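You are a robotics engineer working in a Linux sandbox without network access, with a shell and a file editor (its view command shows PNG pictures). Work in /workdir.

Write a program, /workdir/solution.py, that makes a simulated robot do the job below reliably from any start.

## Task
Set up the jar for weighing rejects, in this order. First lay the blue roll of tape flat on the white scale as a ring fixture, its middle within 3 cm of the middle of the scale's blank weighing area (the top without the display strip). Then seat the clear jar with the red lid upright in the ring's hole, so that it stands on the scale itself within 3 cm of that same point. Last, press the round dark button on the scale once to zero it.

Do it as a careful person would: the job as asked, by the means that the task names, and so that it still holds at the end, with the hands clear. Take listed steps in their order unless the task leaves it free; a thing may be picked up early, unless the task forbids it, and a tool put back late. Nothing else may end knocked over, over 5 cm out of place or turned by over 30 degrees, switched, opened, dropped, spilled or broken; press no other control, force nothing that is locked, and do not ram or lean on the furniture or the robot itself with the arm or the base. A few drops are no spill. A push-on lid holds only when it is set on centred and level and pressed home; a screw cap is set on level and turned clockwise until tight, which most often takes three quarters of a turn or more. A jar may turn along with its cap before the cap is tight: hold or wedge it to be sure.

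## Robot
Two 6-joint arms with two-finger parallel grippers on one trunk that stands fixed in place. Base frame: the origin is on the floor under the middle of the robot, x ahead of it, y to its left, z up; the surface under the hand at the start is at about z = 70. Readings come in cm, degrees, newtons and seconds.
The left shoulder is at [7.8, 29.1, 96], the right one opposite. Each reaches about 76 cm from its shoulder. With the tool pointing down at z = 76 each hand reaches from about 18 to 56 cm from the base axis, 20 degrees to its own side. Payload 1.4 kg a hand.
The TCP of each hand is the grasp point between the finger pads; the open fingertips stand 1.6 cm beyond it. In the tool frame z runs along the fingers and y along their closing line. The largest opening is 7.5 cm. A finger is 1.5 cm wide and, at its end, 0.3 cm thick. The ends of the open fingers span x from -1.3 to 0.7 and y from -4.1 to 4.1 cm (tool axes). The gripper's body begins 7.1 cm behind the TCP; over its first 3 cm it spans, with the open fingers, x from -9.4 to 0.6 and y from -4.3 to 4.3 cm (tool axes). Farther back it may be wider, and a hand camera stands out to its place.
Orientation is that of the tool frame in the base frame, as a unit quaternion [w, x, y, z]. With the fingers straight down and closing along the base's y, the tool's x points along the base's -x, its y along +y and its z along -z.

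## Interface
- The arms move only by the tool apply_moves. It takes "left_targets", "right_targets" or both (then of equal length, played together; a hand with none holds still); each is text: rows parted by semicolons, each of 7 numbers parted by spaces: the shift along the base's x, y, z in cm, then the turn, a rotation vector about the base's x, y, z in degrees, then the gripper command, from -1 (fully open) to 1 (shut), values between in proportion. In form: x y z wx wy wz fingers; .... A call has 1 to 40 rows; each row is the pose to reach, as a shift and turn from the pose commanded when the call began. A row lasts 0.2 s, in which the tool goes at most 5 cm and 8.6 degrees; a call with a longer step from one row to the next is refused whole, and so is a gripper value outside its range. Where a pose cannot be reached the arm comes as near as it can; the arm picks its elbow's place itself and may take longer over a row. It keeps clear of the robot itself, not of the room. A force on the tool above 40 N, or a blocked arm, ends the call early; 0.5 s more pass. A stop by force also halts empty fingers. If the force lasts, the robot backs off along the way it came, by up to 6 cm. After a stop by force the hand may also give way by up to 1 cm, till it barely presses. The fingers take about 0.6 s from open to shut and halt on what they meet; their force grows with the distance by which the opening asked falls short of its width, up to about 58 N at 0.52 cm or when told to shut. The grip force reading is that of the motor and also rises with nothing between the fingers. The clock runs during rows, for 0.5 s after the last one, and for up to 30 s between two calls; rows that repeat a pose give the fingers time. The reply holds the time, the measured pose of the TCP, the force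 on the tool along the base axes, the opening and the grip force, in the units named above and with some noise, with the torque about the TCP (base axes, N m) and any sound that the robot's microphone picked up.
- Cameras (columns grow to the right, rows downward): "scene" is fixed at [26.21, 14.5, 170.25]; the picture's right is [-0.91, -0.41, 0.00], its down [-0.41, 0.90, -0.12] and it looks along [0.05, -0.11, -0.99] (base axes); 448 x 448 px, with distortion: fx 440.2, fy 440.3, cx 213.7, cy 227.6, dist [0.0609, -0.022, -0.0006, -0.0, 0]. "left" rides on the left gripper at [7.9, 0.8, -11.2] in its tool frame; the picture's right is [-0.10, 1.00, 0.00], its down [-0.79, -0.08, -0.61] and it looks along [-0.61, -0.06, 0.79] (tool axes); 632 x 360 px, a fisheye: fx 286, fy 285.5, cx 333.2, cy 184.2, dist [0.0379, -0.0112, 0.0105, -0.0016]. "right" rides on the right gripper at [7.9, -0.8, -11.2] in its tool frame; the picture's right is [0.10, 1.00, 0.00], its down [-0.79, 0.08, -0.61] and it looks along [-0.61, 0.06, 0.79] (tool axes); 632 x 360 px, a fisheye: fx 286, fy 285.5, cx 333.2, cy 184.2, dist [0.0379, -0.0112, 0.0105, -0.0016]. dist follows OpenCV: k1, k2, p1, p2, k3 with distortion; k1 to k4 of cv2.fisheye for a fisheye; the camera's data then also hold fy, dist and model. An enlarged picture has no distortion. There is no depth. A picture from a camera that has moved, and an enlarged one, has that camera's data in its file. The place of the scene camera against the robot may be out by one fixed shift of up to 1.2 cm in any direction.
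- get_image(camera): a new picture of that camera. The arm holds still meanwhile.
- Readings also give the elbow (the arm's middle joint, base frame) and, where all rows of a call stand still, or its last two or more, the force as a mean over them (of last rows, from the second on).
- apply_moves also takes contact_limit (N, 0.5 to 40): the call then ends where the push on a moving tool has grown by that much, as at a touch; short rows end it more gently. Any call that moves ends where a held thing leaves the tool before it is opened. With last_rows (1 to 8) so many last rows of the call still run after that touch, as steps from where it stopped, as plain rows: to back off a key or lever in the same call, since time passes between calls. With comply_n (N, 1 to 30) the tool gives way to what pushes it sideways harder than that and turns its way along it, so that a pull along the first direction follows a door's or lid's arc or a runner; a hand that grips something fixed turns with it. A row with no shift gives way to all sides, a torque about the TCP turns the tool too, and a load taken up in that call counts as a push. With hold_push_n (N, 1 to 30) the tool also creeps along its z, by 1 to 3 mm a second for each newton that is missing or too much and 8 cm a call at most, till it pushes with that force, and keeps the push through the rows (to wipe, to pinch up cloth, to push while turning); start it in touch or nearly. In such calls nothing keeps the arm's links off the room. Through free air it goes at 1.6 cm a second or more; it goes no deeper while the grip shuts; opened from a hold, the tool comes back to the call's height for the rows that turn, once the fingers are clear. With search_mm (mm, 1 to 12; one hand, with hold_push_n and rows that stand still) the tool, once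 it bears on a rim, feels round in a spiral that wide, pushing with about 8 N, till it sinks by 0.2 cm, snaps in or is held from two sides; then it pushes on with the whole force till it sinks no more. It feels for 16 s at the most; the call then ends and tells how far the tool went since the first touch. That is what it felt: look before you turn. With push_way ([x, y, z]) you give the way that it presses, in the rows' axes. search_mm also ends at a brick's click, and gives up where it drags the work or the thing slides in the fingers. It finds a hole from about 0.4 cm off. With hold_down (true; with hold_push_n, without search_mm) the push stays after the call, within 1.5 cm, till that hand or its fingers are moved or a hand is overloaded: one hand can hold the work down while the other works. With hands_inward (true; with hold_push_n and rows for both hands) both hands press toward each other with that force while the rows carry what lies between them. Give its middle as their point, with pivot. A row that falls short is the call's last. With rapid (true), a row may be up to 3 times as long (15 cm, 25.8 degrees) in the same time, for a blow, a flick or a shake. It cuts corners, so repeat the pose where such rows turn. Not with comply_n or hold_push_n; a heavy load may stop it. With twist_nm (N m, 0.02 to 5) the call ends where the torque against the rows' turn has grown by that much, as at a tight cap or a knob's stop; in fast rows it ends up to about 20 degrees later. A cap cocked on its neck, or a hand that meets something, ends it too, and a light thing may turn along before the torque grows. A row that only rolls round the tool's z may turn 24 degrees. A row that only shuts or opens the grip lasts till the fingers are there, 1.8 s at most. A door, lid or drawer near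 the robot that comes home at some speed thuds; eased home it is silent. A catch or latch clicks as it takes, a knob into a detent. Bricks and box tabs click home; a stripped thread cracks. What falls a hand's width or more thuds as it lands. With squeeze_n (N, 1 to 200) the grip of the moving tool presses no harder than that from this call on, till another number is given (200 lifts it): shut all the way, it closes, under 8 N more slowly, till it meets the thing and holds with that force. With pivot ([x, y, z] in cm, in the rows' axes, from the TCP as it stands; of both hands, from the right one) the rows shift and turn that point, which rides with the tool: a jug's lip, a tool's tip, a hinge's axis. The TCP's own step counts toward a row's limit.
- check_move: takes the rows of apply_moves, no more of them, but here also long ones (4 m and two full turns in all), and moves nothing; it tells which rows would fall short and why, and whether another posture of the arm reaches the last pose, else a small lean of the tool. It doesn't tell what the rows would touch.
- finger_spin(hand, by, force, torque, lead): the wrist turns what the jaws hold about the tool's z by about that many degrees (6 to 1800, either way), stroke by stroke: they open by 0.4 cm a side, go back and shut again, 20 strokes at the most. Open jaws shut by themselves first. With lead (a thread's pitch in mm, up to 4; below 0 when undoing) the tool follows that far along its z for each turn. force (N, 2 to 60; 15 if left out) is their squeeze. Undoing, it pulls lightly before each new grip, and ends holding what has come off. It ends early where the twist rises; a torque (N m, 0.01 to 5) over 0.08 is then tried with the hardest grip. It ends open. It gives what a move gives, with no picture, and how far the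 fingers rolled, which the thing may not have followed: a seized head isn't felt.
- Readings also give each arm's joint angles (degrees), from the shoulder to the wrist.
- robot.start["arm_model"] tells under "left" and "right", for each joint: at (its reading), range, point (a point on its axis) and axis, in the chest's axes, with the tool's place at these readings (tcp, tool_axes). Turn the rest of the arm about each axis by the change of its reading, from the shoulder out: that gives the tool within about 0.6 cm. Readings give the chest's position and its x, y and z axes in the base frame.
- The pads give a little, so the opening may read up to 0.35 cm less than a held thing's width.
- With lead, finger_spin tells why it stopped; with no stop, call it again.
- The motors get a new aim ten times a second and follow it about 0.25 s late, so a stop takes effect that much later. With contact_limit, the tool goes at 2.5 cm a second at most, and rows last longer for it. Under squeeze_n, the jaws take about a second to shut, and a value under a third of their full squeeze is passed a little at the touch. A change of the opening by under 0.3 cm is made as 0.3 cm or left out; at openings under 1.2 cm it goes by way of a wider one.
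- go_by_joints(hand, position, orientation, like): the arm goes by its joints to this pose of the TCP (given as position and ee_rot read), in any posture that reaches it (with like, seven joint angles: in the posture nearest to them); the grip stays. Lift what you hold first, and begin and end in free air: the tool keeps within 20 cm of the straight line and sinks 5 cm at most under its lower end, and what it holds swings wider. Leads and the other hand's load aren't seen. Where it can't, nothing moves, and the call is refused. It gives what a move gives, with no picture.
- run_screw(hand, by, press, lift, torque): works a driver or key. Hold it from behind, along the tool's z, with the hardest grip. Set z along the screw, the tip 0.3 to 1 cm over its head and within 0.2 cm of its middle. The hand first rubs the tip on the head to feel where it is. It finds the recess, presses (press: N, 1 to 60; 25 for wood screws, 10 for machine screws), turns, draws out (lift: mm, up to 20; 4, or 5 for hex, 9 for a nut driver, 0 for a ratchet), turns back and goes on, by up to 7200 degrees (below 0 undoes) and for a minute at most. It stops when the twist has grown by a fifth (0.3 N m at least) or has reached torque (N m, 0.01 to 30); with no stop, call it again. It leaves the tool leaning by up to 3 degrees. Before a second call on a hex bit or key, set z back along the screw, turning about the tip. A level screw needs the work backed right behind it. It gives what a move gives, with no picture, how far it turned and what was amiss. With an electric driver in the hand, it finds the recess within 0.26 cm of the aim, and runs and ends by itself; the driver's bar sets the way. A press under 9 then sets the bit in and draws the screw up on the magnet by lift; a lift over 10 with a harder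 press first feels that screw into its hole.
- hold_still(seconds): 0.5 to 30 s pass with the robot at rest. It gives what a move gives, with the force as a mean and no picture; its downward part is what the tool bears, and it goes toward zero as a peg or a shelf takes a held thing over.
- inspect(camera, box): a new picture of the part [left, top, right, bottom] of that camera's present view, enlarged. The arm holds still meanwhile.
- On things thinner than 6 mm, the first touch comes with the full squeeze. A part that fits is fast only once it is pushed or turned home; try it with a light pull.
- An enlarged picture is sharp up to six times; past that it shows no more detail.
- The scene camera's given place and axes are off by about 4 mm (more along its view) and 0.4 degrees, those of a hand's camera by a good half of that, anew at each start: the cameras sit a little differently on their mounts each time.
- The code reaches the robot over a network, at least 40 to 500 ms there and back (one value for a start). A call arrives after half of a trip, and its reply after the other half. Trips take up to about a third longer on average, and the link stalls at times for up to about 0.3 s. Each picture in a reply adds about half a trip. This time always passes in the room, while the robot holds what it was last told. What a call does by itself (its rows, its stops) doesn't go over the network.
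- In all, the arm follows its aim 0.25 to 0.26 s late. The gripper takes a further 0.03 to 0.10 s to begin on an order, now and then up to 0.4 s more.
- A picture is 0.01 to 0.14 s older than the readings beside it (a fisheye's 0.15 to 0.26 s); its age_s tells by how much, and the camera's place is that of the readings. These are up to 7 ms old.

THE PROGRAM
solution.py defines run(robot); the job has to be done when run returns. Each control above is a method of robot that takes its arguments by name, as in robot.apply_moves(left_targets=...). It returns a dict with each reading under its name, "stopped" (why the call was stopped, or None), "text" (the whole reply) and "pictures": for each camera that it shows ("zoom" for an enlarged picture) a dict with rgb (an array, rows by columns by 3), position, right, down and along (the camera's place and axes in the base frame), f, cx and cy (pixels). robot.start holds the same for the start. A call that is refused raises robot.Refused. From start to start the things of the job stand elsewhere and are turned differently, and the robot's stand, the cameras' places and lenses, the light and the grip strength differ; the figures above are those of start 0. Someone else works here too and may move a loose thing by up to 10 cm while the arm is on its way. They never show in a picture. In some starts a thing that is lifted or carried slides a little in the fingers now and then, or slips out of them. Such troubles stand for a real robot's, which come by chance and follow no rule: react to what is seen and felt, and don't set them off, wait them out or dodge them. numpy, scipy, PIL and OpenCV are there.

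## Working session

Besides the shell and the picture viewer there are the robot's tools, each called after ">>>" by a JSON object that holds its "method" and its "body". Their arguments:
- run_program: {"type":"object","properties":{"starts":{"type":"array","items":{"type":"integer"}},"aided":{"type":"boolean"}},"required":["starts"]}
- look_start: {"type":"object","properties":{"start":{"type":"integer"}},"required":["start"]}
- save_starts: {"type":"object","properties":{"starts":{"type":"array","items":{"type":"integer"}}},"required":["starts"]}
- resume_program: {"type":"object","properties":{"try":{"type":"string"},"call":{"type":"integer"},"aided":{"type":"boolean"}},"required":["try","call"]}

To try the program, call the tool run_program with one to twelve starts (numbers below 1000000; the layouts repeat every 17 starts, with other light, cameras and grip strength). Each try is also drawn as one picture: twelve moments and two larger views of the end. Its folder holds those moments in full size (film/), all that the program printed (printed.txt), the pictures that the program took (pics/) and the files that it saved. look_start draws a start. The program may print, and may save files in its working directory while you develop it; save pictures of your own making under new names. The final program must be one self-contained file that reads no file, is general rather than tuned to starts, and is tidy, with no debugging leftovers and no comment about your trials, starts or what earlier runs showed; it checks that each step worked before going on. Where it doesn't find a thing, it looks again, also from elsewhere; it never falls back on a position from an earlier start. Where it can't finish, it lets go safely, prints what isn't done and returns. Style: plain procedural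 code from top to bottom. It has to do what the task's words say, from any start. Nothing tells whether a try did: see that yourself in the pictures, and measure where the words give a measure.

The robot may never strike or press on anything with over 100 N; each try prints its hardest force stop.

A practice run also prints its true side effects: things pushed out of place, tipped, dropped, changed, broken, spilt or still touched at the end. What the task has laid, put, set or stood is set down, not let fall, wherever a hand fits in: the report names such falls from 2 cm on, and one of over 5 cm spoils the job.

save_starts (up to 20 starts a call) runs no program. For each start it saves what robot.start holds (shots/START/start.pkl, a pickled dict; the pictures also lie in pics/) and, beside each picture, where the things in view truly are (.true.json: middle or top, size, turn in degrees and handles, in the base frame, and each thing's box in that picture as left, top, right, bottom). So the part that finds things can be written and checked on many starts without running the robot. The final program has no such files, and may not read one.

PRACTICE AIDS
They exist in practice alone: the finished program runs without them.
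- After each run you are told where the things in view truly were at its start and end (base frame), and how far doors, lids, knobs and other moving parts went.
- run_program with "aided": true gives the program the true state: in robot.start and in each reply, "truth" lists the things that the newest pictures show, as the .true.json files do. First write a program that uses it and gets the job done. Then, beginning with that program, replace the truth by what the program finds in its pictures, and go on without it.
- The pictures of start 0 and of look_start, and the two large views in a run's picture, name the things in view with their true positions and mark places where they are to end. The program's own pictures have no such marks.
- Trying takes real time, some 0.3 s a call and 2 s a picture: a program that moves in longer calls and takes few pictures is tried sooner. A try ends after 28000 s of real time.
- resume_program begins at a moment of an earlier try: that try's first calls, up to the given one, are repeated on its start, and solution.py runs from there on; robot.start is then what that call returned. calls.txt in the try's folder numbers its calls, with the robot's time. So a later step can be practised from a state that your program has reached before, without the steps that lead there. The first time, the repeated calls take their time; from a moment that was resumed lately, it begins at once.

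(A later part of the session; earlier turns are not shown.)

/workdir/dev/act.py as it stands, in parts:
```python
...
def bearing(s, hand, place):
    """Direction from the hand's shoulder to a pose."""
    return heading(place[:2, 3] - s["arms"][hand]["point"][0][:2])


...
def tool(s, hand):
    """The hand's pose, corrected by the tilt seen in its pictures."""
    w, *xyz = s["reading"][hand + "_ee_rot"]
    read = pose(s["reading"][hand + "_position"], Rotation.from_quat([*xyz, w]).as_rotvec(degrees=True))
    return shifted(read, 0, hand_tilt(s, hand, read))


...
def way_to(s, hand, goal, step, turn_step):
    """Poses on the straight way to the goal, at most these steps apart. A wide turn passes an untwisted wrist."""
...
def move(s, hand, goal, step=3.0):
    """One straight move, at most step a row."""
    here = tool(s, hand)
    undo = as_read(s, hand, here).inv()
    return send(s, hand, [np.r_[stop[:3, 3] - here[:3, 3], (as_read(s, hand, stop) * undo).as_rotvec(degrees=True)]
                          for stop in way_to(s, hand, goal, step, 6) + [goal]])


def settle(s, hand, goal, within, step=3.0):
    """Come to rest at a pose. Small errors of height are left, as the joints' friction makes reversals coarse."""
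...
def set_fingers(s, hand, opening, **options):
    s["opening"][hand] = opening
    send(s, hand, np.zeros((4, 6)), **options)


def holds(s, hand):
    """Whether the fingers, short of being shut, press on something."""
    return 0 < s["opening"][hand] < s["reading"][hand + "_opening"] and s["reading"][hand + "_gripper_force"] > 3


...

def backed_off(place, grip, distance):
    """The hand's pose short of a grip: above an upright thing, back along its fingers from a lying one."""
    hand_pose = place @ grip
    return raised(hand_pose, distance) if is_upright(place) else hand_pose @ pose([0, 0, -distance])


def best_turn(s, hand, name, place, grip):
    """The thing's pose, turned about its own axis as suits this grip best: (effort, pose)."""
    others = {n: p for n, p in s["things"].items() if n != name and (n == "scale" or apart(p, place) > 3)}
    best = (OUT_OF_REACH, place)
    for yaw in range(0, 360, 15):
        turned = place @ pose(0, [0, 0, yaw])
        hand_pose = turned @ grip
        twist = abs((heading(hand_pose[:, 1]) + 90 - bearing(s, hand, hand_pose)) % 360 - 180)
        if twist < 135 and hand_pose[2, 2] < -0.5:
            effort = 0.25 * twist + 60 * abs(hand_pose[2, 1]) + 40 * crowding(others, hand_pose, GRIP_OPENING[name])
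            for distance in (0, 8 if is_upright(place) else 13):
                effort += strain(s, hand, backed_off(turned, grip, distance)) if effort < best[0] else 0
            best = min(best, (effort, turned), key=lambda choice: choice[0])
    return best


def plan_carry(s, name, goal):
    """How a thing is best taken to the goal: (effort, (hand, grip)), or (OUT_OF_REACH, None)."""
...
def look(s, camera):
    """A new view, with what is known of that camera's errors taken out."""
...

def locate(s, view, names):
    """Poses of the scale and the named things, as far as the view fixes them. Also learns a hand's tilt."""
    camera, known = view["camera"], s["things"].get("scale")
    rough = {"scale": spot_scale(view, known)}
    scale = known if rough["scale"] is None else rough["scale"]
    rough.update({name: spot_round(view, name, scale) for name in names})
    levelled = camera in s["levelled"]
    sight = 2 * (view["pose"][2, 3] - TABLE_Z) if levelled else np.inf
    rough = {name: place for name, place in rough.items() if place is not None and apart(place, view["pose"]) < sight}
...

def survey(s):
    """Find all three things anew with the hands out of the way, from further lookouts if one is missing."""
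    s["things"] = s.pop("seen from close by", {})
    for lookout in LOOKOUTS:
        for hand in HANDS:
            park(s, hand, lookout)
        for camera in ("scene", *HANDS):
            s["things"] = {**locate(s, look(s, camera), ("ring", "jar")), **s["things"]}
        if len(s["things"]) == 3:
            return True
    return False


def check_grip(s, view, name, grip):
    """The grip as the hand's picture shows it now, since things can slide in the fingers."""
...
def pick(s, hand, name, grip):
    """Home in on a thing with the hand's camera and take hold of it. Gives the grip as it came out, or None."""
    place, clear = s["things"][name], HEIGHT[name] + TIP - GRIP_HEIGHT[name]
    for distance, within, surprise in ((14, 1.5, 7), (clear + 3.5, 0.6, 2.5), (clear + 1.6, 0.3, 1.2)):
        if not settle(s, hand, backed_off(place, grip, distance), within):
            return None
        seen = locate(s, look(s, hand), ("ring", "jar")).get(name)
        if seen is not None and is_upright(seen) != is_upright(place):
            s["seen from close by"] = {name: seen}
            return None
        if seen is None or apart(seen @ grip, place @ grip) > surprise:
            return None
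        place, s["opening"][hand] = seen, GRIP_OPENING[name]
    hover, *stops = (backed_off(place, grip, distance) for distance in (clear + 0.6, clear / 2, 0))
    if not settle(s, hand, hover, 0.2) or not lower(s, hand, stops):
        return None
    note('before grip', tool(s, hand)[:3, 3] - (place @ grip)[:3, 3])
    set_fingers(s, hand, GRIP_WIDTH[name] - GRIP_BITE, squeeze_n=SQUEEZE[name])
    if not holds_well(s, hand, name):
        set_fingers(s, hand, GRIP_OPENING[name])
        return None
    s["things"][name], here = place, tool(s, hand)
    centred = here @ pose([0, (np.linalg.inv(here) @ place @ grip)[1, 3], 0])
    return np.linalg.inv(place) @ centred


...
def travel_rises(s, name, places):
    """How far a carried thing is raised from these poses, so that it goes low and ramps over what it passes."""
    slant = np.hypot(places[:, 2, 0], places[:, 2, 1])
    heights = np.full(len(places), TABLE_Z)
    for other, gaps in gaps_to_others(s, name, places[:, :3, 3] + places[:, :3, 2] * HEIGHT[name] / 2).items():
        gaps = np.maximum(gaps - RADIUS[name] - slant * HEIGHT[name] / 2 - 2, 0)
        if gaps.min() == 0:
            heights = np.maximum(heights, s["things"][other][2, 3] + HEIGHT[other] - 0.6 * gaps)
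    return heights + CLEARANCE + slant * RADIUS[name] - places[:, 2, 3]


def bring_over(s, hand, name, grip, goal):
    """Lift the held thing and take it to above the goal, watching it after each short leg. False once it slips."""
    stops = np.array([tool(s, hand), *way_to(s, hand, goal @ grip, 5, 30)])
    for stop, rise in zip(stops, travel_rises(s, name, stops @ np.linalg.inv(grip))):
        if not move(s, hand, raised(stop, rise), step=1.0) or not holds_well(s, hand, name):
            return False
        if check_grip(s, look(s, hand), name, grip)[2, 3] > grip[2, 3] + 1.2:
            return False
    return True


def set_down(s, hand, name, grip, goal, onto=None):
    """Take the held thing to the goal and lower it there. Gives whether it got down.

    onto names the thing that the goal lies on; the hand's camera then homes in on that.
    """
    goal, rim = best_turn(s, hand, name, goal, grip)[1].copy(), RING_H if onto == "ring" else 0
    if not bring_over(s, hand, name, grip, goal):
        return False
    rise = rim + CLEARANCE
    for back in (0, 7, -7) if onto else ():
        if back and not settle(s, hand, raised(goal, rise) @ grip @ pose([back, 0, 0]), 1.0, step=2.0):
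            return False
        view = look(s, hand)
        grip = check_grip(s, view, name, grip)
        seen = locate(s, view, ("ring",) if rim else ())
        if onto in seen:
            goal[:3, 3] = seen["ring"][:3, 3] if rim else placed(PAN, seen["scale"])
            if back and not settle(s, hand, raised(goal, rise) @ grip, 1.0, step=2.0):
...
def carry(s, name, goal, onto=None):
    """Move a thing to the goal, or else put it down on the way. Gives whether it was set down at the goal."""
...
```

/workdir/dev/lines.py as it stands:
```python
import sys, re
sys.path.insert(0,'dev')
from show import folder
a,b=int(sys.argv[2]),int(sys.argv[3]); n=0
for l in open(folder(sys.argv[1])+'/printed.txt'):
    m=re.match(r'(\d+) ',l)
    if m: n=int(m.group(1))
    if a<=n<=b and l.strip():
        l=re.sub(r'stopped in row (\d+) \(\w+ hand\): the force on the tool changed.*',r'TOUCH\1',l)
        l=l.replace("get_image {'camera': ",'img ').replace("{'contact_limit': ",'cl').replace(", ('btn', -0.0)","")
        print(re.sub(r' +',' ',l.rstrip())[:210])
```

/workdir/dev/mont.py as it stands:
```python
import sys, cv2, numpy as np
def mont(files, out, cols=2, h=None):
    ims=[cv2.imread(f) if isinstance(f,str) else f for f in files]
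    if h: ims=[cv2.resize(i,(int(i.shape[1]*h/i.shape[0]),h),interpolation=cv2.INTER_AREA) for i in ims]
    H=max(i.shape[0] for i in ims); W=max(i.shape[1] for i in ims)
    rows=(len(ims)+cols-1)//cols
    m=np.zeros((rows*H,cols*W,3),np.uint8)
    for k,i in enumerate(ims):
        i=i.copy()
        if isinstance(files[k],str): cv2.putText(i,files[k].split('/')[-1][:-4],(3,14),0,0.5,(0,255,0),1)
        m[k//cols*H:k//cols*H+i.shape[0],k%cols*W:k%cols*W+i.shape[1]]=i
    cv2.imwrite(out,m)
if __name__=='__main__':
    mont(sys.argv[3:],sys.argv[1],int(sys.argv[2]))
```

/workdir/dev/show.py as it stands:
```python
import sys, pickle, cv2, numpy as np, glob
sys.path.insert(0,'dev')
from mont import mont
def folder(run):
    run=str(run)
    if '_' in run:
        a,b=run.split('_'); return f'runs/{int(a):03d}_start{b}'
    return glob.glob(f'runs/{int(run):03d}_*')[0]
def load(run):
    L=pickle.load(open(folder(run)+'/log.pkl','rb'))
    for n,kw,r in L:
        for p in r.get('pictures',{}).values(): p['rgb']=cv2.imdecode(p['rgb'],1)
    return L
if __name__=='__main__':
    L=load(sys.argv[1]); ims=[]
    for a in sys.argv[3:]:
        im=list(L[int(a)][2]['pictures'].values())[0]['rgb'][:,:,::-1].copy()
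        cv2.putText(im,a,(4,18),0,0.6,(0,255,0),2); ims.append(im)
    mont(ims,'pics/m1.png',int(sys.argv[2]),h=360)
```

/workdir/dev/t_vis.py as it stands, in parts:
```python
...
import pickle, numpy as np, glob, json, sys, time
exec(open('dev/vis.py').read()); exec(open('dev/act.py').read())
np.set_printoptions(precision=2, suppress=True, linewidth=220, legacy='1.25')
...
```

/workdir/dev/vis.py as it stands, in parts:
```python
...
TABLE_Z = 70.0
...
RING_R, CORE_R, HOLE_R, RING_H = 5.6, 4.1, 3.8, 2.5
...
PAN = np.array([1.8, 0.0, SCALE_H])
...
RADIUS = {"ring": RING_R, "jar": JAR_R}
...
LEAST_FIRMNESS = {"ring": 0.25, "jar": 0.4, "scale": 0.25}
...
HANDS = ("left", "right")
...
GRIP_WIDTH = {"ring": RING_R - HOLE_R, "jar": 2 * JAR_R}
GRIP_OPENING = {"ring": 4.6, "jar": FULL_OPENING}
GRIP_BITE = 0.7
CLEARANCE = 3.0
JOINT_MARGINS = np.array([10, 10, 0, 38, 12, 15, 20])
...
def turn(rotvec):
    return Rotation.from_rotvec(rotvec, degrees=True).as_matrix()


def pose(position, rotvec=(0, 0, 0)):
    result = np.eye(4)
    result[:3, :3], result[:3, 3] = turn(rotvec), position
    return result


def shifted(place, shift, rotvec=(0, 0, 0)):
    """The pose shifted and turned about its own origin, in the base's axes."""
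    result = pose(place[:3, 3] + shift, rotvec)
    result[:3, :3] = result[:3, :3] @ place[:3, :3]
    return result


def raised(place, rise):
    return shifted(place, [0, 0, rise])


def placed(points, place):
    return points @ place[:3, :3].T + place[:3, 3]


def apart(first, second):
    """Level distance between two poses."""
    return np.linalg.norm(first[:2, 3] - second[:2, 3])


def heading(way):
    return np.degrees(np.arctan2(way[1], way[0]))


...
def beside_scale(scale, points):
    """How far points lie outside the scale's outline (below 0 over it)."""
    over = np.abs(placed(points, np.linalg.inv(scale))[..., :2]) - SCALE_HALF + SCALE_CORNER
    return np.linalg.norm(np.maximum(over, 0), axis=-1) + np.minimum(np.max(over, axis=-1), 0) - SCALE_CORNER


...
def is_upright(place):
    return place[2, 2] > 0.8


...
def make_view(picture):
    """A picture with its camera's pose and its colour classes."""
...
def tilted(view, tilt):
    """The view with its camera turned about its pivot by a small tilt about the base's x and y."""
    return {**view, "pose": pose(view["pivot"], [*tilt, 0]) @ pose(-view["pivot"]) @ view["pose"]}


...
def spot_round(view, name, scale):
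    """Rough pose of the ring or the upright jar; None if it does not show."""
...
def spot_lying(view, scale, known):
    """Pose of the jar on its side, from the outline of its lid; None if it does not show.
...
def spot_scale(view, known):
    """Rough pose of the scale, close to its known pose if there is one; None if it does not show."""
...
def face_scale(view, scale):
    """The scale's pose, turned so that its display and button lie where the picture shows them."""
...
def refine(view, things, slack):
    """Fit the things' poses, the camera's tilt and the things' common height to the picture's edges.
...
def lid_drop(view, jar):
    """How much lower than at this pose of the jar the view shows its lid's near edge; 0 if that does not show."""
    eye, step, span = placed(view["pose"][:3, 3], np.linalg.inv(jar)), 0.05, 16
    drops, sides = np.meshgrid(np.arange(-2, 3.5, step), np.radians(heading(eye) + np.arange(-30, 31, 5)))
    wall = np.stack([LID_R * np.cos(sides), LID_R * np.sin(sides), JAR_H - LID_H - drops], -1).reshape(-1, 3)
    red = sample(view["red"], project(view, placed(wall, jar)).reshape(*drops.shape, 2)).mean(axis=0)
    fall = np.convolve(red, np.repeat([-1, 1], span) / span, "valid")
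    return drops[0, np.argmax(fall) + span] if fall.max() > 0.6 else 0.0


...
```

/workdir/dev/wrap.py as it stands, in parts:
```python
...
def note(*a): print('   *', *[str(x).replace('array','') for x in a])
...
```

View /workdir/pics/m1.png

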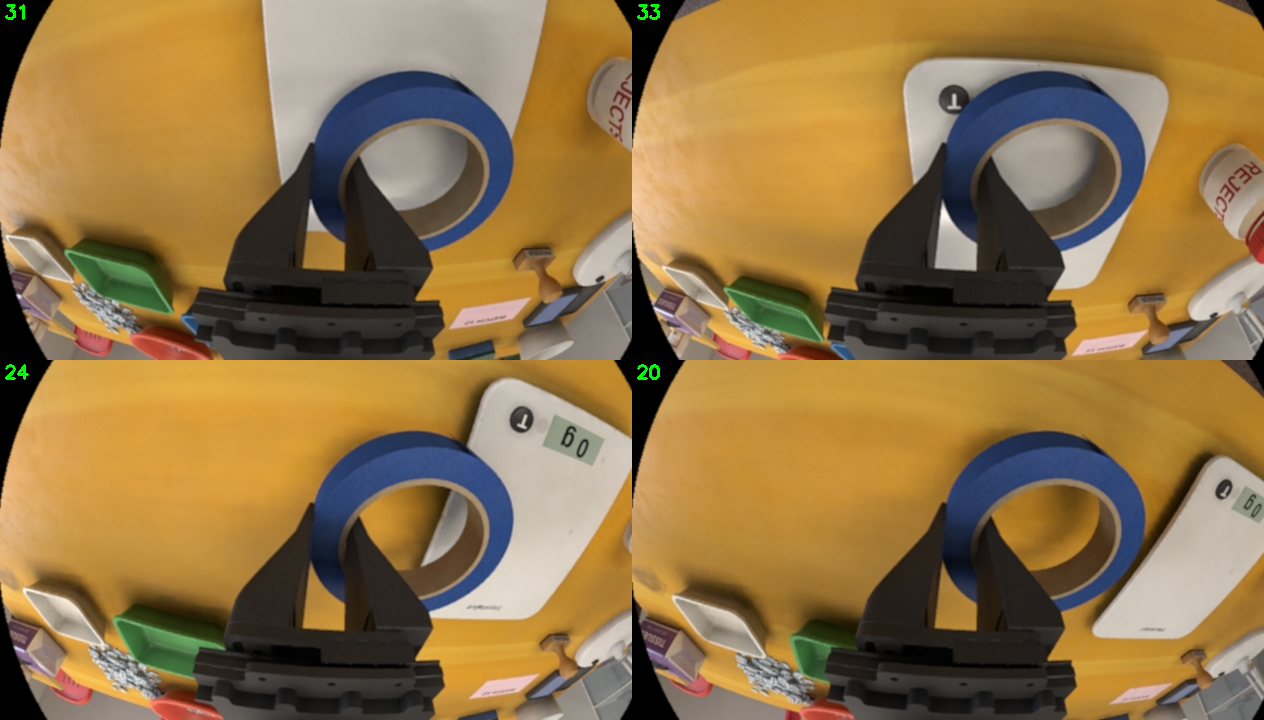

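```bash
cd /workdir; python - <<'EOF'
p='dev/vis.py'; t=open(p).read()
def rep(a,b):
    global t
    assert t.count(a)==1,(a,t.count(a)); t=t.replace(a,b)
rep("np.arange(-2, 3.5, step)","np.arange(-3, 9, step)")
open(p,'w').write(t)
EOF
cat dev/vis.py dev/act.py dev/wrap.py > solution.py
cat > dev/t_held.py <<'EOF'
"""Offline: lid edge on the logged held-jar pictures."""
import sys; sys.path.insert(0,'dev'); sys.path.insert(0,'.')
from show import load
import solution as S, numpy as np, glob
from multiprocessing import Pool
def job(run):
    L=load(run); rd=L[0][2]; out=[]; lean=None
    for i,(n,kw,r) in enumerate(L):
        if 'left_position' in r: rd=r
        if n=='get_image' and kw['camera']!='scene':
            h=kw['camera']
            if rd[h+'_opening']>5.5 and rd[h+'_gripper_force']>8 and 'truth' in r:
                s={'reading':rd,'arms':L[0][2]['arm_model'],'tilt':{h:np.zeros(3)}}
                v={**S.make_view(r['pictures'][h]),'camera':h}
                here=S.tool(s,h)
                lean=round(np.degrees(np.arccos(-here[2,2]))/10)*10
                grip=S.pose([0,0,5.0],[0,180-abs(lean),0])@S.pose([0.3,0,0])
                t=[t for t in r['truth'] if t['name']=='reject jar']
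                if t and t[0]['tilt']<30: out.append((run,i,lean,5+S.lid_drop(v,here@np.linalg.inv(grip)),here[2,3]-t[0]['centre'][2]+4.4))
    return out
runs=[d.split('/')[1].replace('start','').lstrip('0') for p in sys.argv[1:] for d in glob.glob(f'runs/{p}_*')]
res=sum(Pool(8).map(job,runs),[])
e=np.array([r[3]-r[4] for r in res]); print(len(res),np.median(e),np.percentile(np.abs(e),[50,90,99]))
for r in res:
    if abs(r[3]-r[4])>0.7 or r[3]==5.0 or r[4]>6: print(r[:3],'%.2f %.2f'%r[3:])
EOF
python dev/t_held.py 011 015 017
```

```text
172 0.2949999999999915 [0.33 0.76 1.1 ]
('11_20', 76, 0) 3.70 4.44
('11_20', 78, 10) 7.35 6.74
('11_20', 81, 10) 7.40 6.79
('15_36', 55, 0) 6.00 4.96
('15_33', 46, 0) 6.00 4.91
('15_33', 51, 0) 5.95 4.97
('15_33', 53, 0) 6.05 5.04
('17_36', 82, 0) 6.00 4.86
('17_36', 84, 0) 5.95 4.89
('17_36', 86, 0) 5.95 4.88
('17_36', 88, 0) 5.90 4.90
('17_36', 90, 0) 5.90 4.89
('17_36', 92, 0) 5.90 5.01
('17_36', 94, 0) 5.95 5.07
('17_36', 96, 0) 5.90 5.06
('17_36', 98, 0) 5.85 5.09
('17_36', 99, 0) 5.80 5.09
('17_36', 102, 0) 5.90 5.19
('17_38', 78, 10) 8.20 7.35
('17_38', 80, 10) 8.15 7.29
('17_38', 82, 10) 8.10 7.26
('17_38', 84, 10) 8.15 7.35
('17_38', 86, 10) 8.10 7.39
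('17_45', 58, 0) 5.45 4.69
('17_45', 62, 10) 6.35 4.78
```

```bash
cd /workdir; python - <<'EOF'
p='dev/act.py'; t=open(p).read()
def sub(a,b,new):
    global t
    i=t.index(a); j=t.index(b,i+1); t=t[:i]+new+t[j:]
def rep(a,b):
    global t
    assert t.count(a)==1,(a,t.count(a)); t=t.replace(a,b)
sub('def bring_over(','def set_down(','''def bring_over(s, hand, name, grip, goal):
    """Lift the held thing and take it to above the goal, watching it after each short leg. False once it slips."""
    stops = np.array([tool(s, hand), *way_to(s, hand, goal @ grip, 5, 30)])
    width, slide = s["reading"][hand + "_opening"], 0
    for stop, rise in zip(stops, travel_rises(s, name, stops @ np.linalg.inv(grip))):
        if not move(s, hand, raised(stop, rise + max(slide, 0)), step=1.0) or s["reading"][hand + "_opening"] < width - 0.15:
            return False
        slide = check_grip(s, look(s, hand), name, grip)[2, 3] - grip[2, 3]
        if slide > 1.2:
            return False
    return holds(s, hand)


''')
rep("heights + CLEARANCE + slant","heights + CLEARANCE[name] + slant")
rep("rise = rim + CLEARANCE\n","rise = rim + CLEARANCE[name]\n")
open(p,'w').write(t)
p='dev/vis.py'; t=open(p).read()
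rep('CLEARANCE = 3.0','CLEARANCE = {"ring": 3.2, "jar": 2.3}')
open(p,'w').write(t)
EOF
cat > dev/scen.py <<'EOF'


# dev only: first put a thing somewhere awkward, then run the program afresh
_plain = _run
def _misplace(s, name, offset):
    survey(s); s["homes"] = {n: pose([*s["things"][n][:2, 3], TABLE_Z]) for n in RADIUS}
    pan = pose(placed(PAN, s["things"]["scale"]))
    if name == "jar":
        carry(s, "ring", pan, onto="scale"); survey(s); s["set down well"]["ring"] = True
    goal = pan if name == "ring" else s["things"]["ring"]
    _, (hand, grip) = plan_carry(s, name, goal)
    for _ in range(3):
        got = pick(s, hand, name, grip)
        if got is not None: break
        survey(s); _, (hand, grip) = plan_carry(s, name, goal)
    goal = best_turn(s, hand, name, goal, got)[1].copy()
    bring_over(s, hand, name, got, goal)
    if name == "jar": goal[:3, 3] = locate(s, look(s, hand), ("ring",)).get("ring", goal)[:3, 3]
    settle(s, hand, shifted(goal, offset) @ got, 0.3)
    set_fingers(s, hand, GRIP_WIDTH[name] + 0.5); set_fingers(s, hand, GRIP_OPENING[name])
    move(s, hand, raised(tool(s, hand), 2.0), step=1.0)
    print('MISPLACED', name, offset)
_arrange = arrange
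def arrange(s):
    if "homes" not in s:
        k = int(abs(s["reading"]["left_position"][0]) * 100) % len(SCENARIOS)
        _misplace(s, *SCENARIOS[k])
    return _arrange(s)
EOF
cat dev/vis.py dev/act.py dev/wrap.py dev/scen.py > solution.py; echo 'SCENARIOS=[("ring",[0,-9.5,1]),("ring",[0,-12,1]),("ring",[-3,-10.5,1])]' >> solution.py
```

```text
(no output)
```

>>> {"method": "run_program", "body": {"starts": [1,2,3], "aided": true}}

```text
start 1: the program ran to its end; ended at 167 s after 138 calls; force stops 0; side effects: none; picture: runs/018_start1/film.png
truly, at the start (base frame, cm): masking tape middle [42.9, -37.7, 71.2], turned -173.0 degrees; kitchen scale pan top [41.8, -3.0, 71.8], turned -90.0 degrees; reject jar middle [33.0, 11.0, 74.4], turned -62.0 degrees; kitchen scale tare button middle [31.4, -8.5, 71.9], slid to -0.0 (shut 0.0, open 0.2); jar lid middle [33.0, 11.0, 78.4], turned -62.0 degrees; kitchen scale middle [40.0, -3.0, 70.9], turned -90.0 degrees; rubber stamp middle [58.0, 17.0, 73.4], turned -95.0 degrees; green parts tray middle [61.5, -36.0, 71.7], turned 84.0 degrees; desk lamp middle [62.5, 26.6, 92.8], turned 20.0 degrees
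truly, at the end (base frame, cm): masking tape middle [41.8, -2.8, 73.0], turned -108.0 degrees; kitchen scale pan top [41.8, -3.0, 71.8], turned -90.0 degrees; reject jar middle [41.6, -2.8, 76.2], turned -77.0 degrees; kitchen scale tare button middle [31.4, -8.5, 71.9], slid to -0.0 (shut 0.0, open 0.2); desk lamp middle [62.5, 26.6, 92.8], turned 20.0 degrees; jar lid middle [41.6, -2.8, 80.2], turned -77.0 degrees; rubber stamp middle [58.0, 17.0, 73.4], turned -95.0 degrees; kitchen scale middle [40.0, -3.0, 70.9], turned -90.0 degrees; green parts tray middle [61.5, -36.0, 71.7], turned 84.0 degrees; desk lamp switch middle [64.4, 34.9, 72.2], slid to -0.0 (shut 0.0, open 0.2); white parts tray middle [60.5, -55.0, 71.5], turned 93.0 degrees
truly, parts that move: kitchen scale tare button slides from 0 (shut) to 2 (open) mm: -0 at the start, -0 to 2 on the way, -0 at the end; desk lamp switch slides from 0 (shut) to 2 (open) mm: -0 at the start, -0 to -0 on the way, -0 at the end; cord lock button slides from 0 (shut) to 3 (open) mm: -0 at the start, -0 to -0 on the way, -0 at the end

start 2: the program ran to its end; ended at 146 s after 134 calls; force stops 0; side effects: none; picture: runs/018_start2/film.png
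truly, at the start (base frame, cm): masking tape middle [33.0, -21.9, 71.2], turned 0.0 degrees; kitchen scale pan top [41.8, 2.0, 71.8], turned -90.0 degrees; reject jar middle [32.8, 30.2, 74.4], turned -146.0 degrees; kitchen scale tare button middle [31.4, -3.5, 71.9], slid to -0.0 (shut 0.0, open 0.2); jar lid middle [32.8, 30.2, 78.4], turned -146.0 degrees; kitchen scale middle [40.0, 2.0, 70.9], turned -90.0 degrees; rubber stamp middle [58.0, 22.0, 73.4], turned -95.0 degrees; desk lamp middle [62.5, 31.6, 92.8], turned 20.0 degrees; green parts tray middle [61.5, -31.0, 71.7], turned 84.0 degrees; cord lock button middle [70.1, -16.2, 70.8], slid to -0.0 (shut 0.0, open 0.3); finished cord lock middle [70.7, -16.0, 70.8], turned 109.0 degrees; finished cord lock middle [70.8, -19.9, 70.8], turned -167.0 degrees; finished cord lock middle [70.9, -12.2, 70.8], turned -132.0 degrees; cord lock button middle [71.0, -20.5, 70.8], slid to -0.0 (shut 0.0, open 0.3); desk lamp switch middle [64.4, 39.9, 72.2], slid to -0.0 (shut 0.0, open 0.2); cord lock button middle [71.3, -12.7, 70.8], slid to -0.0 (shut 0.0, open 0.3)
truly, at the end (base frame, cm): masking tape middle [41.7, 2.2, 73.0], turned 20.0 degrees; kitchen scale pan top [41.8, 2.0, 71.8], turned -90.0 degrees; reject jar middle [42.0, 2.2, 76.2], turned 177.0 degrees; kitchen scale tare button middle [31.4, -3.5, 71.9], slid to -0.0 (shut 0.0, open 0.2); desk lamp middle [62.5, 31.6, 92.8], turned 20.0 degrees; jar lid middle [42.0, 2.2, 80.2], turned 177.0 degrees; rubber stamp middle [58.0, 22.0, 73.4], turned -95.0 degrees; green parts tray middle [61.5, -31.0, 71.7], turned 84.0 degrees; kitchen scale middle [40.0, 2.0, 70.9], turned -90.0 degrees; desk lamp switch middle [64.4, 39.9, 72.2], slid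 to -0.0 (shut 0.0, open 0.2); white parts tray middle [60.5, -50.0, 71.5], turned 93.0 degrees
truly, parts that move: kitchen scale tare button slides from 0 (shut) to 2 (open) mm: -0 at the start, -0 to 2 on the way, -0 at the end; cord lock button slides from 0 (shut) to 3 (open) mm: -0 at the start, -0 to -0 on the way, -0 at the end; desk lamp switch slides from 0 (shut) to 2 (open) mm: -0 at the start, -0 to -0 on the way, -0 at the end

start 3: the program ran to its end; ended at 221 s after 194 calls; force stops 0; side effects: none; picture: runs/018_start3/film.png
truly, at the start (base frame, cm): masking tape middle [47.1, -19.7, 71.2], turned -45.0 degrees; kitchen scale pan top [46.8, 7.0, 71.8], turned -90.0 degrees; reject jar middle [44.1, 29.4, 74.4], turned 178.0 degrees; kitchen scale tare button middle [36.4, 1.5, 71.9], slid to -0.0 (shut 0.0, open 0.2); jar lid middle [44.1, 29.4, 78.4], turned 178.0 degrees; kitchen scale middle [45.0, 7.0, 70.9], turned -90.0 degrees; white parts tray middle [65.5, -45.0, 71.5], turned 93.0 degrees; rubber stamp middle [63.0, 27.0, 73.4], turned -95.0 degrees; desk lamp middle [67.5, 36.6, 92.8], turned 20.0 degrees
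truly, at the end (base frame, cm): masking tape middle [46.8, 6.7, 73.0], turned 29.0 degrees; kitchen scale pan top [46.8, 7.0, 71.8], turned -90.0 degrees; reject jar middle [47.2, 6.6, 76.2], turned 148.0 degrees; kitchen scale tare button middle [36.4, 1.5, 71.9], slid to -0.0 (shut 0.0, open 0.2); jar lid middle [47.2, 6.6, 80.2], turned 148.0 degrees; kitchen scale middle [45.0, 7.0, 70.9], turned -90.0 degrees; desk lamp middle [67.5, 36.6, 92.8], turned 20.0 degrees; rubber stamp middle [63.0, 27.0, 73.4], turned -95.0 degrees; green parts tray middle [66.5, -26.0, 71.7], turned 84.0 degrees; white parts tray middle [65.5, -45.0, 71.5], turned 93.0 degrees
truly, parts that move: kitchen scale tare button slides from 0 (shut) to 2 (open) mm: -0 at the start, -0 to 2 on the way, -0 at the end; cord lock button slides from 0 (shut) to 3 (open) mm: -0 at the start, -0 to -0 on the way, -0 at the end; desk lamp switch slides from 0 (shut) to 2 (open) mm: -0 at the start, -0 to -0 on the way, -0 at the end
```

```bash
cd /workdir; python dev/summ.py 18 | cut -c1-620; grep -h "plan" runs/018_start3/printed.txt | cut -c1-120
```

```text
018_start1 139 calls 163s 0.2@73.0 0.3@76.2 d0.2 MISPLACED ring [0, -12, 1]Done. 34 let tape [ 0.2  0.2 -0.5] tilt 10 | 51 held tape tilt 12 | 126 click
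018_start2 135 calls 143s 0.2@73.0 0.3@76.2 d0.3 MISPLACED ring [-3, -10.5, 1]Done. 29 let tape [-0.1  0.  -1. ] tilt 13 | 46 held tape tilt 13 | 106 let  jar [ 0.   0.  -0.6] tilt 0 | 122 click
018_start3 195 calls 219s 0.3@73.0 0.6@76.2 d0.4 MISPLACED ring [0, -9.5, 1]Done. 34 let tape [-0.2 -0.1 -0.7] tilt 13 | 35 MOVED tape [ 0.1 -0.9 -0.3] tilt 14 | 101 held tape tilt 15 | 182 click
   * plan ring 25 right [-0.26  0.97  0.  ] [ 0.33  0.09 -0.94] [ 44.65 -15.13  71.8 ]
   * plan ring 32 left [0.87 0.49 0.12] [ 0.17 -0.07 -0.98] [39.58 -5.1  72.61]
   * plan ring 32 left [0.87 0.49 0.12] [ 0.17 -0.07 -0.98] [39.58 -5.1  72.61]
   * plan ring 32 left [0.71 0.69 0.17] [ 0.24 -0.02 -0.97] [40.21 -6.13 72.37]
   * plan ring 32 left [0.87 0.49 0.12] [ 0.17 -0.07 -0.98] [39.58 -5.1  72.61]
   * plan ring 32 left [0.87 0.49 0.12] [ 0.17 -0.07 -0.98] [39.58 -5.1  72.61]
   * plan ring 32 left [0.71 0.69 0.17] [ 0.24 -0.02 -0.97] [40.21 -6.14 72.37]
   * plan ring 32 left [0.71 0.69 0.17] [ 0.24 -0.02 -0.97] [40.21 -6.13 72.36]
   * plan ring 32 left [0.71 0.69 0.17] [ 0.24 -0.02 -0.97] [40.21 -6.13 72.36]
   * plan ring 32 left [0.87 0.49 0.12] [ 0.17 -0.07 -0.98] [39.58 -5.1  72.61]
   * plan jar 10 left [0. 1. 0.] [ 0.17  0.   -0.98] [43.13 29.52 74.77]
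```

```bash
cd /workdir; python dev/lines.py 18_3 38 54 | cut -c1-210;  python dev/lines.py 18_3 92 103 | cut -c1-210; python dev/show.py 18_3 2 43 50 95 97
```

```text
38 t44.4 r 12 by [-10.82 -31.3 8.89 -11.88 16.43 -60.01 -1. ] -> [ 30.99 -31.66 95.58] F [2.3, -0.2, -0.2] op 7.49 0.0
39 img 'scene'} [('tape', [44.7, -3.3, 72.6], 15), (' jar', [44.1, 29.4, 74.4], 0)]
 * scene {'scale': (([44.33, 7.14, 69.9 ]), -0.1, 0.95), 'ring': (([43.94, -2.85, 71.21]), 13, 1.0), 'jar': (([43.44, 29.47, 69.9 ]), 0, 1.0)}
40 img 'left'} [('tape', [44.7, -3.3, 72.6], 15), (' jar', [44.1, 29.4, 74.4], 0)]
 * left [ 0.03 -4.2 0. ] {'scale': (([45.31, 6.44, 70.02]), 0.5, 0.59), 'ring': (([45.12, -3.76, 71.39]), 13, 0.44), 'jar': (([44. , 29.08, 70.02]), 0, 1.0)}
41 img 'right'} [('tape', [44.7, -3.3, 72.6], 15), (' jar', [44.1, 29.4, 74.4], 0)]
 * right [ 0.88 -5.5 0. ] {'scale': (([41.46, 7.79, 70.09]), 5.4, 0.83), 'ring': (([42.04, -2.18, 71.52]), 13, 0.87)}
 * plan ring 32 left [0.87 0.49 0.12] [ 0.17 -0.07 -0.98] [39.58 -5.1 72.61]
42 t49.4 l 14 by [ 8.67 -37.11 -8.27 2.54 -7.28 -61.39 -1. ] -> [39.87 -5.06 87.32] F [4.2, -5.6, 2.8] op 7.49 0.0
43 img 'left'} [('tape', [44.7, -3.3, 72.6], 15), (' jar', [44.1, 29.4, 74.4], 0)]
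 * weak scale [43.5 1.5 70. ] [44.24 1.2 69.23] 0.05
 * weak ring [43.6 -1. 71.8] [43.97 -1.05 71.02] 0.22
 * left [ 0.03 -4.2 0. ] {}
44 t52.8 l 12 by [-8.87 37.06 7.68 -0.39 11.43 61.03 -1. ] -> [31.08 31.92 94.07] F [1.5, 0.6, 0.1] op 7.49 0.1
45 img 'scene'} [('tape', [44.7, -3.3, 72.6], 15), (' jar', [44.1, 29.4, 74.4], 0)]
 * scene {'scale': (([44.33, 7.14, 69.9 ]), -0.1, 0.95), 'ring': (([43.94, -2.85, 71.21]), 13, 1.0), 'jar': (([43.44, 29.47, 69.9 ]), 0, 1.0)}
46 img 'left'} [('tape', [44.7, -3.3, 72.6], 15), (' jar', [44.1, 29.4, 74.4], 0)]
 * left [ 0.22 -4.2 0. ] {'scale': (([45.26, 6.45, 70.01]), 0.6, 0.55), 'ring': (([45.05, -3.68, 71.43]), 14, 0.46), 'jar': (([44.06, 29.11, 70.01]), 0, 1.0)}
47 img 'right'} [('tape', [44.7, -3.3, 72.6], 15), (' jar', [44.1, 29.4, 74.4], 0)]
 * right [ 0.73 -5.59 0. ] {'scale': (([41.49, 7.74, 70.04]), 5.4, 0.81), 'ring': (([42.03, -2.28, 71.52]), 13, 0.84)}
 * plan ring 32 left [0.87 0.49 0.12] [ 0.17 -0.07 -0.98] [39.58 -5.1 72.61]
48 t57.9 l 14 by [ 8.5 -37.02 -7.46 0.07 -10.79 -61.14 -1. ] -> [39.35 -5.26 87.42] F [4.0, -2.9, 2.0] op 7.49 0.0
49 img 'left'} [('tape', [44.7, -3.3, 72.6], 15), (' jar', [44.1, 29.4, 74.4], 0)]
 * weak scale [44. 1.5 70. ] [44.53 0.89 69.41] 0.05
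 * weak ring [44.2 -1.6 71.8] [44.21 -1.28 71.2 ] 0.23
 * left [ 0.22 -4.2 0. ] {}
50 t61.3 l 12 by [-8.35 37.26 7.58 -0.2 11.04 61.28 -1. ] -> [31.01 32.13 94.26] F [2.5, -0.1, -0.6] op 7.49 0.1
51 img 'scene'} [('tape', [44.7, -3.3, 72.6], 15), (' jar', [44.1, 29.4, 74.4], 0)]
 * scene {'scale': (([44.33, 7.14, 69.9 ]), -0.1, 0.95), 'ring': (([43.93, -2.85, 71.21]), 13, 1.0), 'jar': (([43.45, 29.47, 69.9 ]), 0, 1.0)}
52 img 'left'} [('tape', [44.7, -3.3, 72.6], 15), (' jar', [44.1, 29.4, 74.4], 0)]
 * left [ 0.17 -4.13 0. ] {'scale': (([45.24, 6.41, 70.08]), 0.7, 0.55), 'ring': (([45.07, -3.8 , 71.43]), 14, 0.48), 'jar': (([43.94, 29.04, 70.08]), 0, 1.0)}
53 img 'right'} [('tape', [44.7, -3.3, 72.6], 15), (' jar', [44.1, 29.4, 74.4], 0)]
 * right [ 0.69 -5.57 0. ] {'scale': (([41.48, 7.72, 70. ]), 5.4, 0.83), 'ring': (([42.02, -2.31, 71.53]), 13, 0.84)}
 * plan ring 32 left [0.71 0.69 0.17] [ 0.24 -0.02 -0.97] [40.21 -6.13 72.37]
54 t66.5 l 15 by [ 9.2 -38.27 -7.89 4.61 -14.16 -46.88 -1. ] -> [39.72 -5.74 86. ] F [3.9, -3.5, -1.5] op 7.49 0.1
92 t119.9 l 5 by [ -0.15 1.6 -10.3 2.4 1.26 0.04 -0.23] -> [39.23 -3.15 76.71] F [-4.1, 3.8, -1.5] op 4.6 0.1
93 img 'left'} [('tape', [44.7, -3.3, 72.6], 15), (' jar', [44.1, 29.4, 74.4], 0)]
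 * left [ 0.78 -4.05 0. ] {'scale': (([45.68, 8.07, 69.92]), 0.4, 0.26), 'ring': (([45.49, -2.01, 71.32]), 14, 0.75)}
94 t121.2 l 2 by [ 1.91 -1.13 -0.42 -2.12 -1.84 0.71 -0.23] -> [41.47 -4.73 76.85] F [-4.2, 2.7, 1.6] op 4.6 0.0
95 t122.2 l 2 by [-0.33 0.45 -0.56 0.82 0.98 -0.21 -0.23] -> [41.42 -4.51 76.53] F [-0.3, -0.6, 1.7] op 4.6 0.2
96 t123.2 l 2 by [-0.28 0.23 -0.05 0.32 0.6 -0.04 -0.23] -> [41.02 -4.14 76.03] F [0.6, -0.7, 0.3] op 4.6 0.1
97 img 'left'} [('tape', [44.7, -3.3, 72.6], 15), (' jar', [44.1, 29.4, 74.4], 0)]
 * weak jar [ 64. -11.8 70. ] [ 66.81 -13.04 69.77] 0.34
 * weak scale [45.5 6.5 70. ] [45.45 8.2 69.78] 0.21
 * left [ 0.72 -4.14 0. ] {'ring': (([45.31, -1.85, 71.2 ]), 14, 0.83)}
98 t124.7 l 2 by [-0.05 0.01 -0.84 0.16 0.09 -0.04 -0.23] -> [40.99 -4.09 75.41] F [-0.1, 0.0, 1.3] op 4.6 0.1
99 t126.3 l 5 by [-0.02 -0.04 -1.82 -0.23 -0.34 -0.05 -0.23] -> [40.92 -4.09 73.45] F [-1.2, 1.3, 1.2] op 4.6 0.2
100 t127.5 l 3 by [ 0.05 -0.04 -0.86 0.1 -0.01 -0.04 -0.23] -> [40.82 -3.97 72.54] F [-7.0, 7.8, 2.2] op 4.6 0.0
 * before grip [-0.15 0.16 -0.05]
101 t130.4 l 4 by [0. 0. 0. 0. 0. 0. 0.71] {'squeeze_n': 30} -> [41.03 -4.17 72.45] F [-1.0, 1.0, 1.2] op 1.91 30.8
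102 img 'left'} [('tape', [44.6, -3.3, 72.6], 15), (' jar', [44.1, 29.4, 74.4], 0)]
 * held ring [-0.35 -0. -0.94] [0.15 4.66 1.81] 0.52
103 t132.5 l 7 by [0. 0. 5.09 0. 0. 0. 0.71] -> [40.48 -3.51 75.87] F [0.2, -0.8, -3.1] op 1.91 31.2Traceback (most recent call last):
  File "/workdir/dev/show.py", line 17, in <module>
    im=list(L[int(a)][2]['pictures'].values())[0]['rgb'][:,:,::-1].copy()
       ~~~~~~~~~~~~~~~~~~~~~~~~~~~~~~~~~~~~~~~^^^
IndexError: list index out of range
```

View /workdir/pics/m1.png

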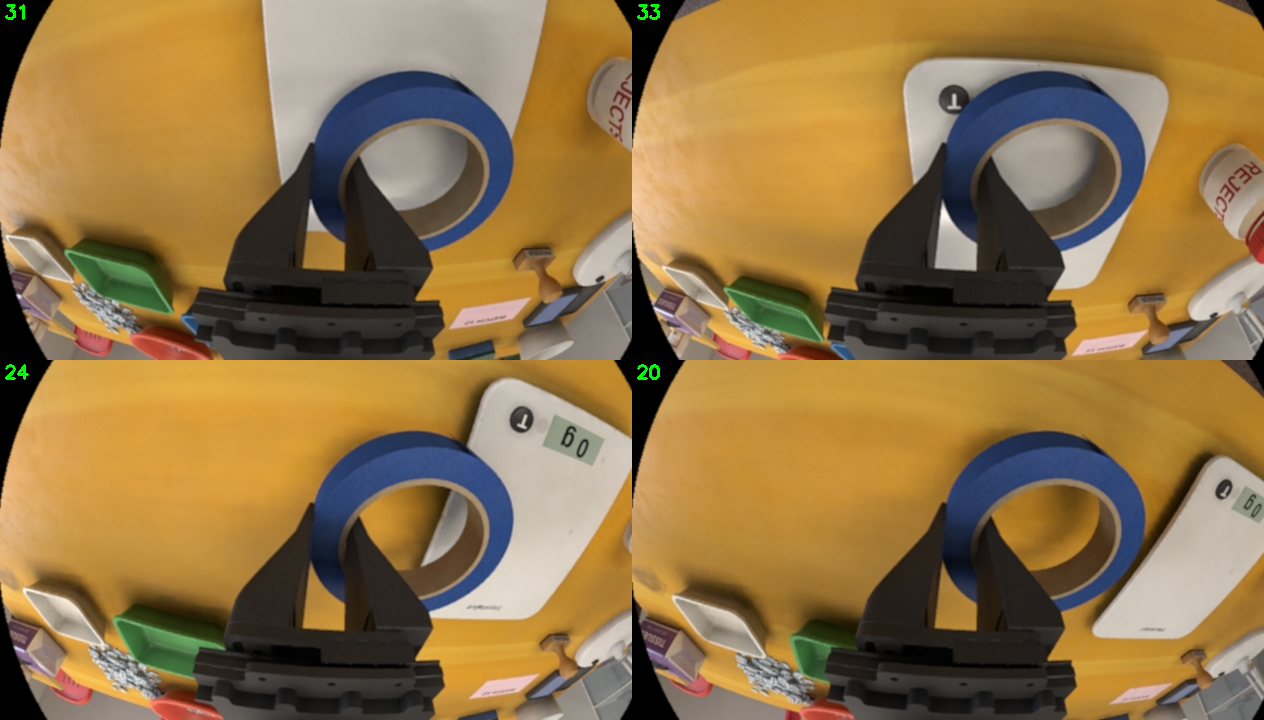

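```bash
cd /workdir; python dev/show.py 18_3 2 43 93
```

```text
(no output)
```

View /workdir/pics/m1.png

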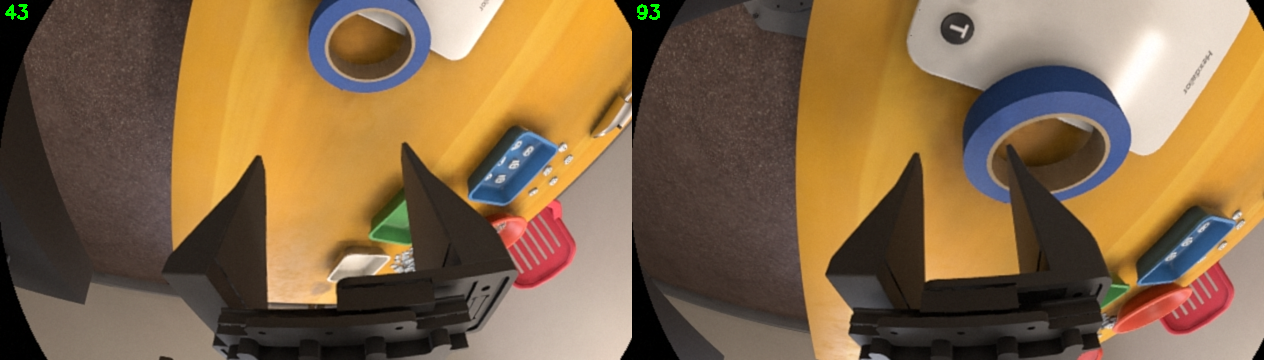

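```bash
cd /workdir; python - <<'EOF'
p='dev/act.py'; t=open(p).read()
def sub(a,b,new):
    global t
    i=t.index(a); j=t.index(b,i+1); t=t[:i]+new+t[j:]
def rep(a,b):
    global t
    assert t.count(a)==1,(a,t.count(a)); t=t.replace(a,b)
sub('def locate(','def survey(','''def leeway(view, rough, scale, levelled):
    """How far the rough poses and the view itself may be off, as refine takes it."""
    slack = {"scale": [50, 50, 0, 0, 0, 50], "ring": [50, 50, 0, 0, 0, 0], "jar": [50, 50, 0, 0, 0, 0]}
    if view["camera"] not in HANDS:
        return {**slack, "view": [0, 0, 1.0]}
    if "ring" in rough and scale is not None and -1 < beside_scale(scale, rough["ring"][:3, 3]) < RING_R:
        slack["ring"][2:5] = 1, 8, 8
    if "ring" in rough and "jar" in rough and apart(rough["jar"], rough["ring"]) < RING_R + 1:
        slack["jar"][2] = 2
    tilt = 0 if list(rough) == ["jar"] else 0.7 if levelled else 4
    return {**slack, "view": [tilt, tilt, 0.4]}


def locate(s, view, names):
    """Poses of the scale and the named things, as far as the view fixes them. Also learns a hand's tilt."""
    camera, known, levelled = view["camera"], s["things"].get("scale"), view["camera"] in s["levelled"]
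    sight = 2 * (view["pose"][2, 3] - TABLE_Z) if levelled else np.inf
    spotted = spot_scale(view, known)
    wanted = [*names] if spotted is None else ["scale", *names]
    while True:
        scale = spotted if "scale" in wanted else known
        rough = {name: scale if name == "scale" else spot_round(view, name, scale) for name in wanted}
        rough = {name: place for name, place in rough.items() if place is not None and apart(place, view["pose"]) < sight}
        found, tilt, firmness = refine(view, rough, leeway(view, rough, scale, levelled)) if rough else ({}, (0, 0), {})
        weak = [name for name in found if firmness[name] < LEAST_FIRMNESS[name]]
        if not weak:
            break
        note('weak', [(n, rough[n][:3, 3], round(firmness[n], 2)) for n in weak])
        wanted.remove(min(weak, key=lambda name: firmness[name] / LEAST_FIRMNESS[name]))
    view = tilted(view, tilt)
    if "scale" in found and known is None:
        found["scale"] = face_scale(view, found["scale"])
    if camera in HANDS:
        s["tilt"][camera] += turn([0, 0, -bearing(s, camera, tool(s, camera))]) @ [*tilt, 0]
        if firmness.get("scale", 0) > 0.4:
            s["levelled"].add(camera)
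        if "jar" in names and "jar" not in found:
            found["jar"] = spot_lying(view, scale, s["things"].get("jar"))
    found = {name: place for name, place in found.items() if place is not None}
    note(camera, s["tilt"].get(camera, ''), {n: (p[:3, 3], round(heading(p[:, 0]), 1) if n == 'scale' else round(np.degrees(np.arccos(min(p[2, 2], 1)))), round(firmness.get(n, 0), 2)) for n, p in found.items()})
    return found


''')
sub('def backed_off(','def best_turn(','''def backed_off(place, grip, distance):
    """The hand's pose short of a grip: back along its fingers, or close to an upright thing along that one's axis."""
    if is_upright(place) and distance < FIRST_LOOK:
        return place @ pose([0, 0, distance]) @ grip
    return place @ grip @ pose([0, 0, -distance])


''')
rep('''(0, 8 if is_upright(place) else 13)''','''(0, 8 if is_upright(place) else FIRST_LOOK)''')
rep('''((14, 1.5, 7), (clear''','''((FIRST_LOOK, 1.5, 7), (clear''')
rep('''        if seen is not None and is_upright(seen) != is_upright(place):
            s["seen from close by"] = {name: seen}
            return None
        if seen is None or apart(seen @ grip, place @ grip) > surprise:
            return None
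''','''        if seen is None and distance == FIRST_LOOK:
            continue
        if seen is None or apart(seen @ grip, place @ grip) > surprise or is_upright(seen) != is_upright(place):
            if seen is not None and is_upright(seen) != is_upright(place):
                s["seen from close by"] = {name: seen}
            return None
''')
open(p,'w').write(t)
p='dev/vis.py'; t=open(p).read()
rep('GRIP_BITE = 0.7','GRIP_BITE, FIRST_LOOK = 0.7, 14')
open(p,'w').write(t)
EOF
cat dev/vis.py dev/act.py dev/wrap.py dev/scen.py > solution.py; echo 'SCENARIOS=[("jar",[0,1.5,3.5]),("jar",[1.8,0,3.5]),("jar",[0,3.2,3.5]),("jar",[0,10,1.5]),("jar",[-1.2,1.2,3.5]),("jar",[0,5.5,3.5])]' >> solution.py
python - <<'EOF'
import pickle,glob
for i in range(17):
    st=pickle.load(open(f'/workdir/shots/{i}/start.pkl','rb')); print(i,int(abs(st['left_position'][0])*100)%6,end='; ')
EOF
```

```text
0 3; 1 4; 2 5; 3 0; 4 5; 5 3; 6 0; 7 5; 8 5; 9 3; 10 5; 11 4; 12 4; 13 2; 14 3; 15 5; 16 1; 
```

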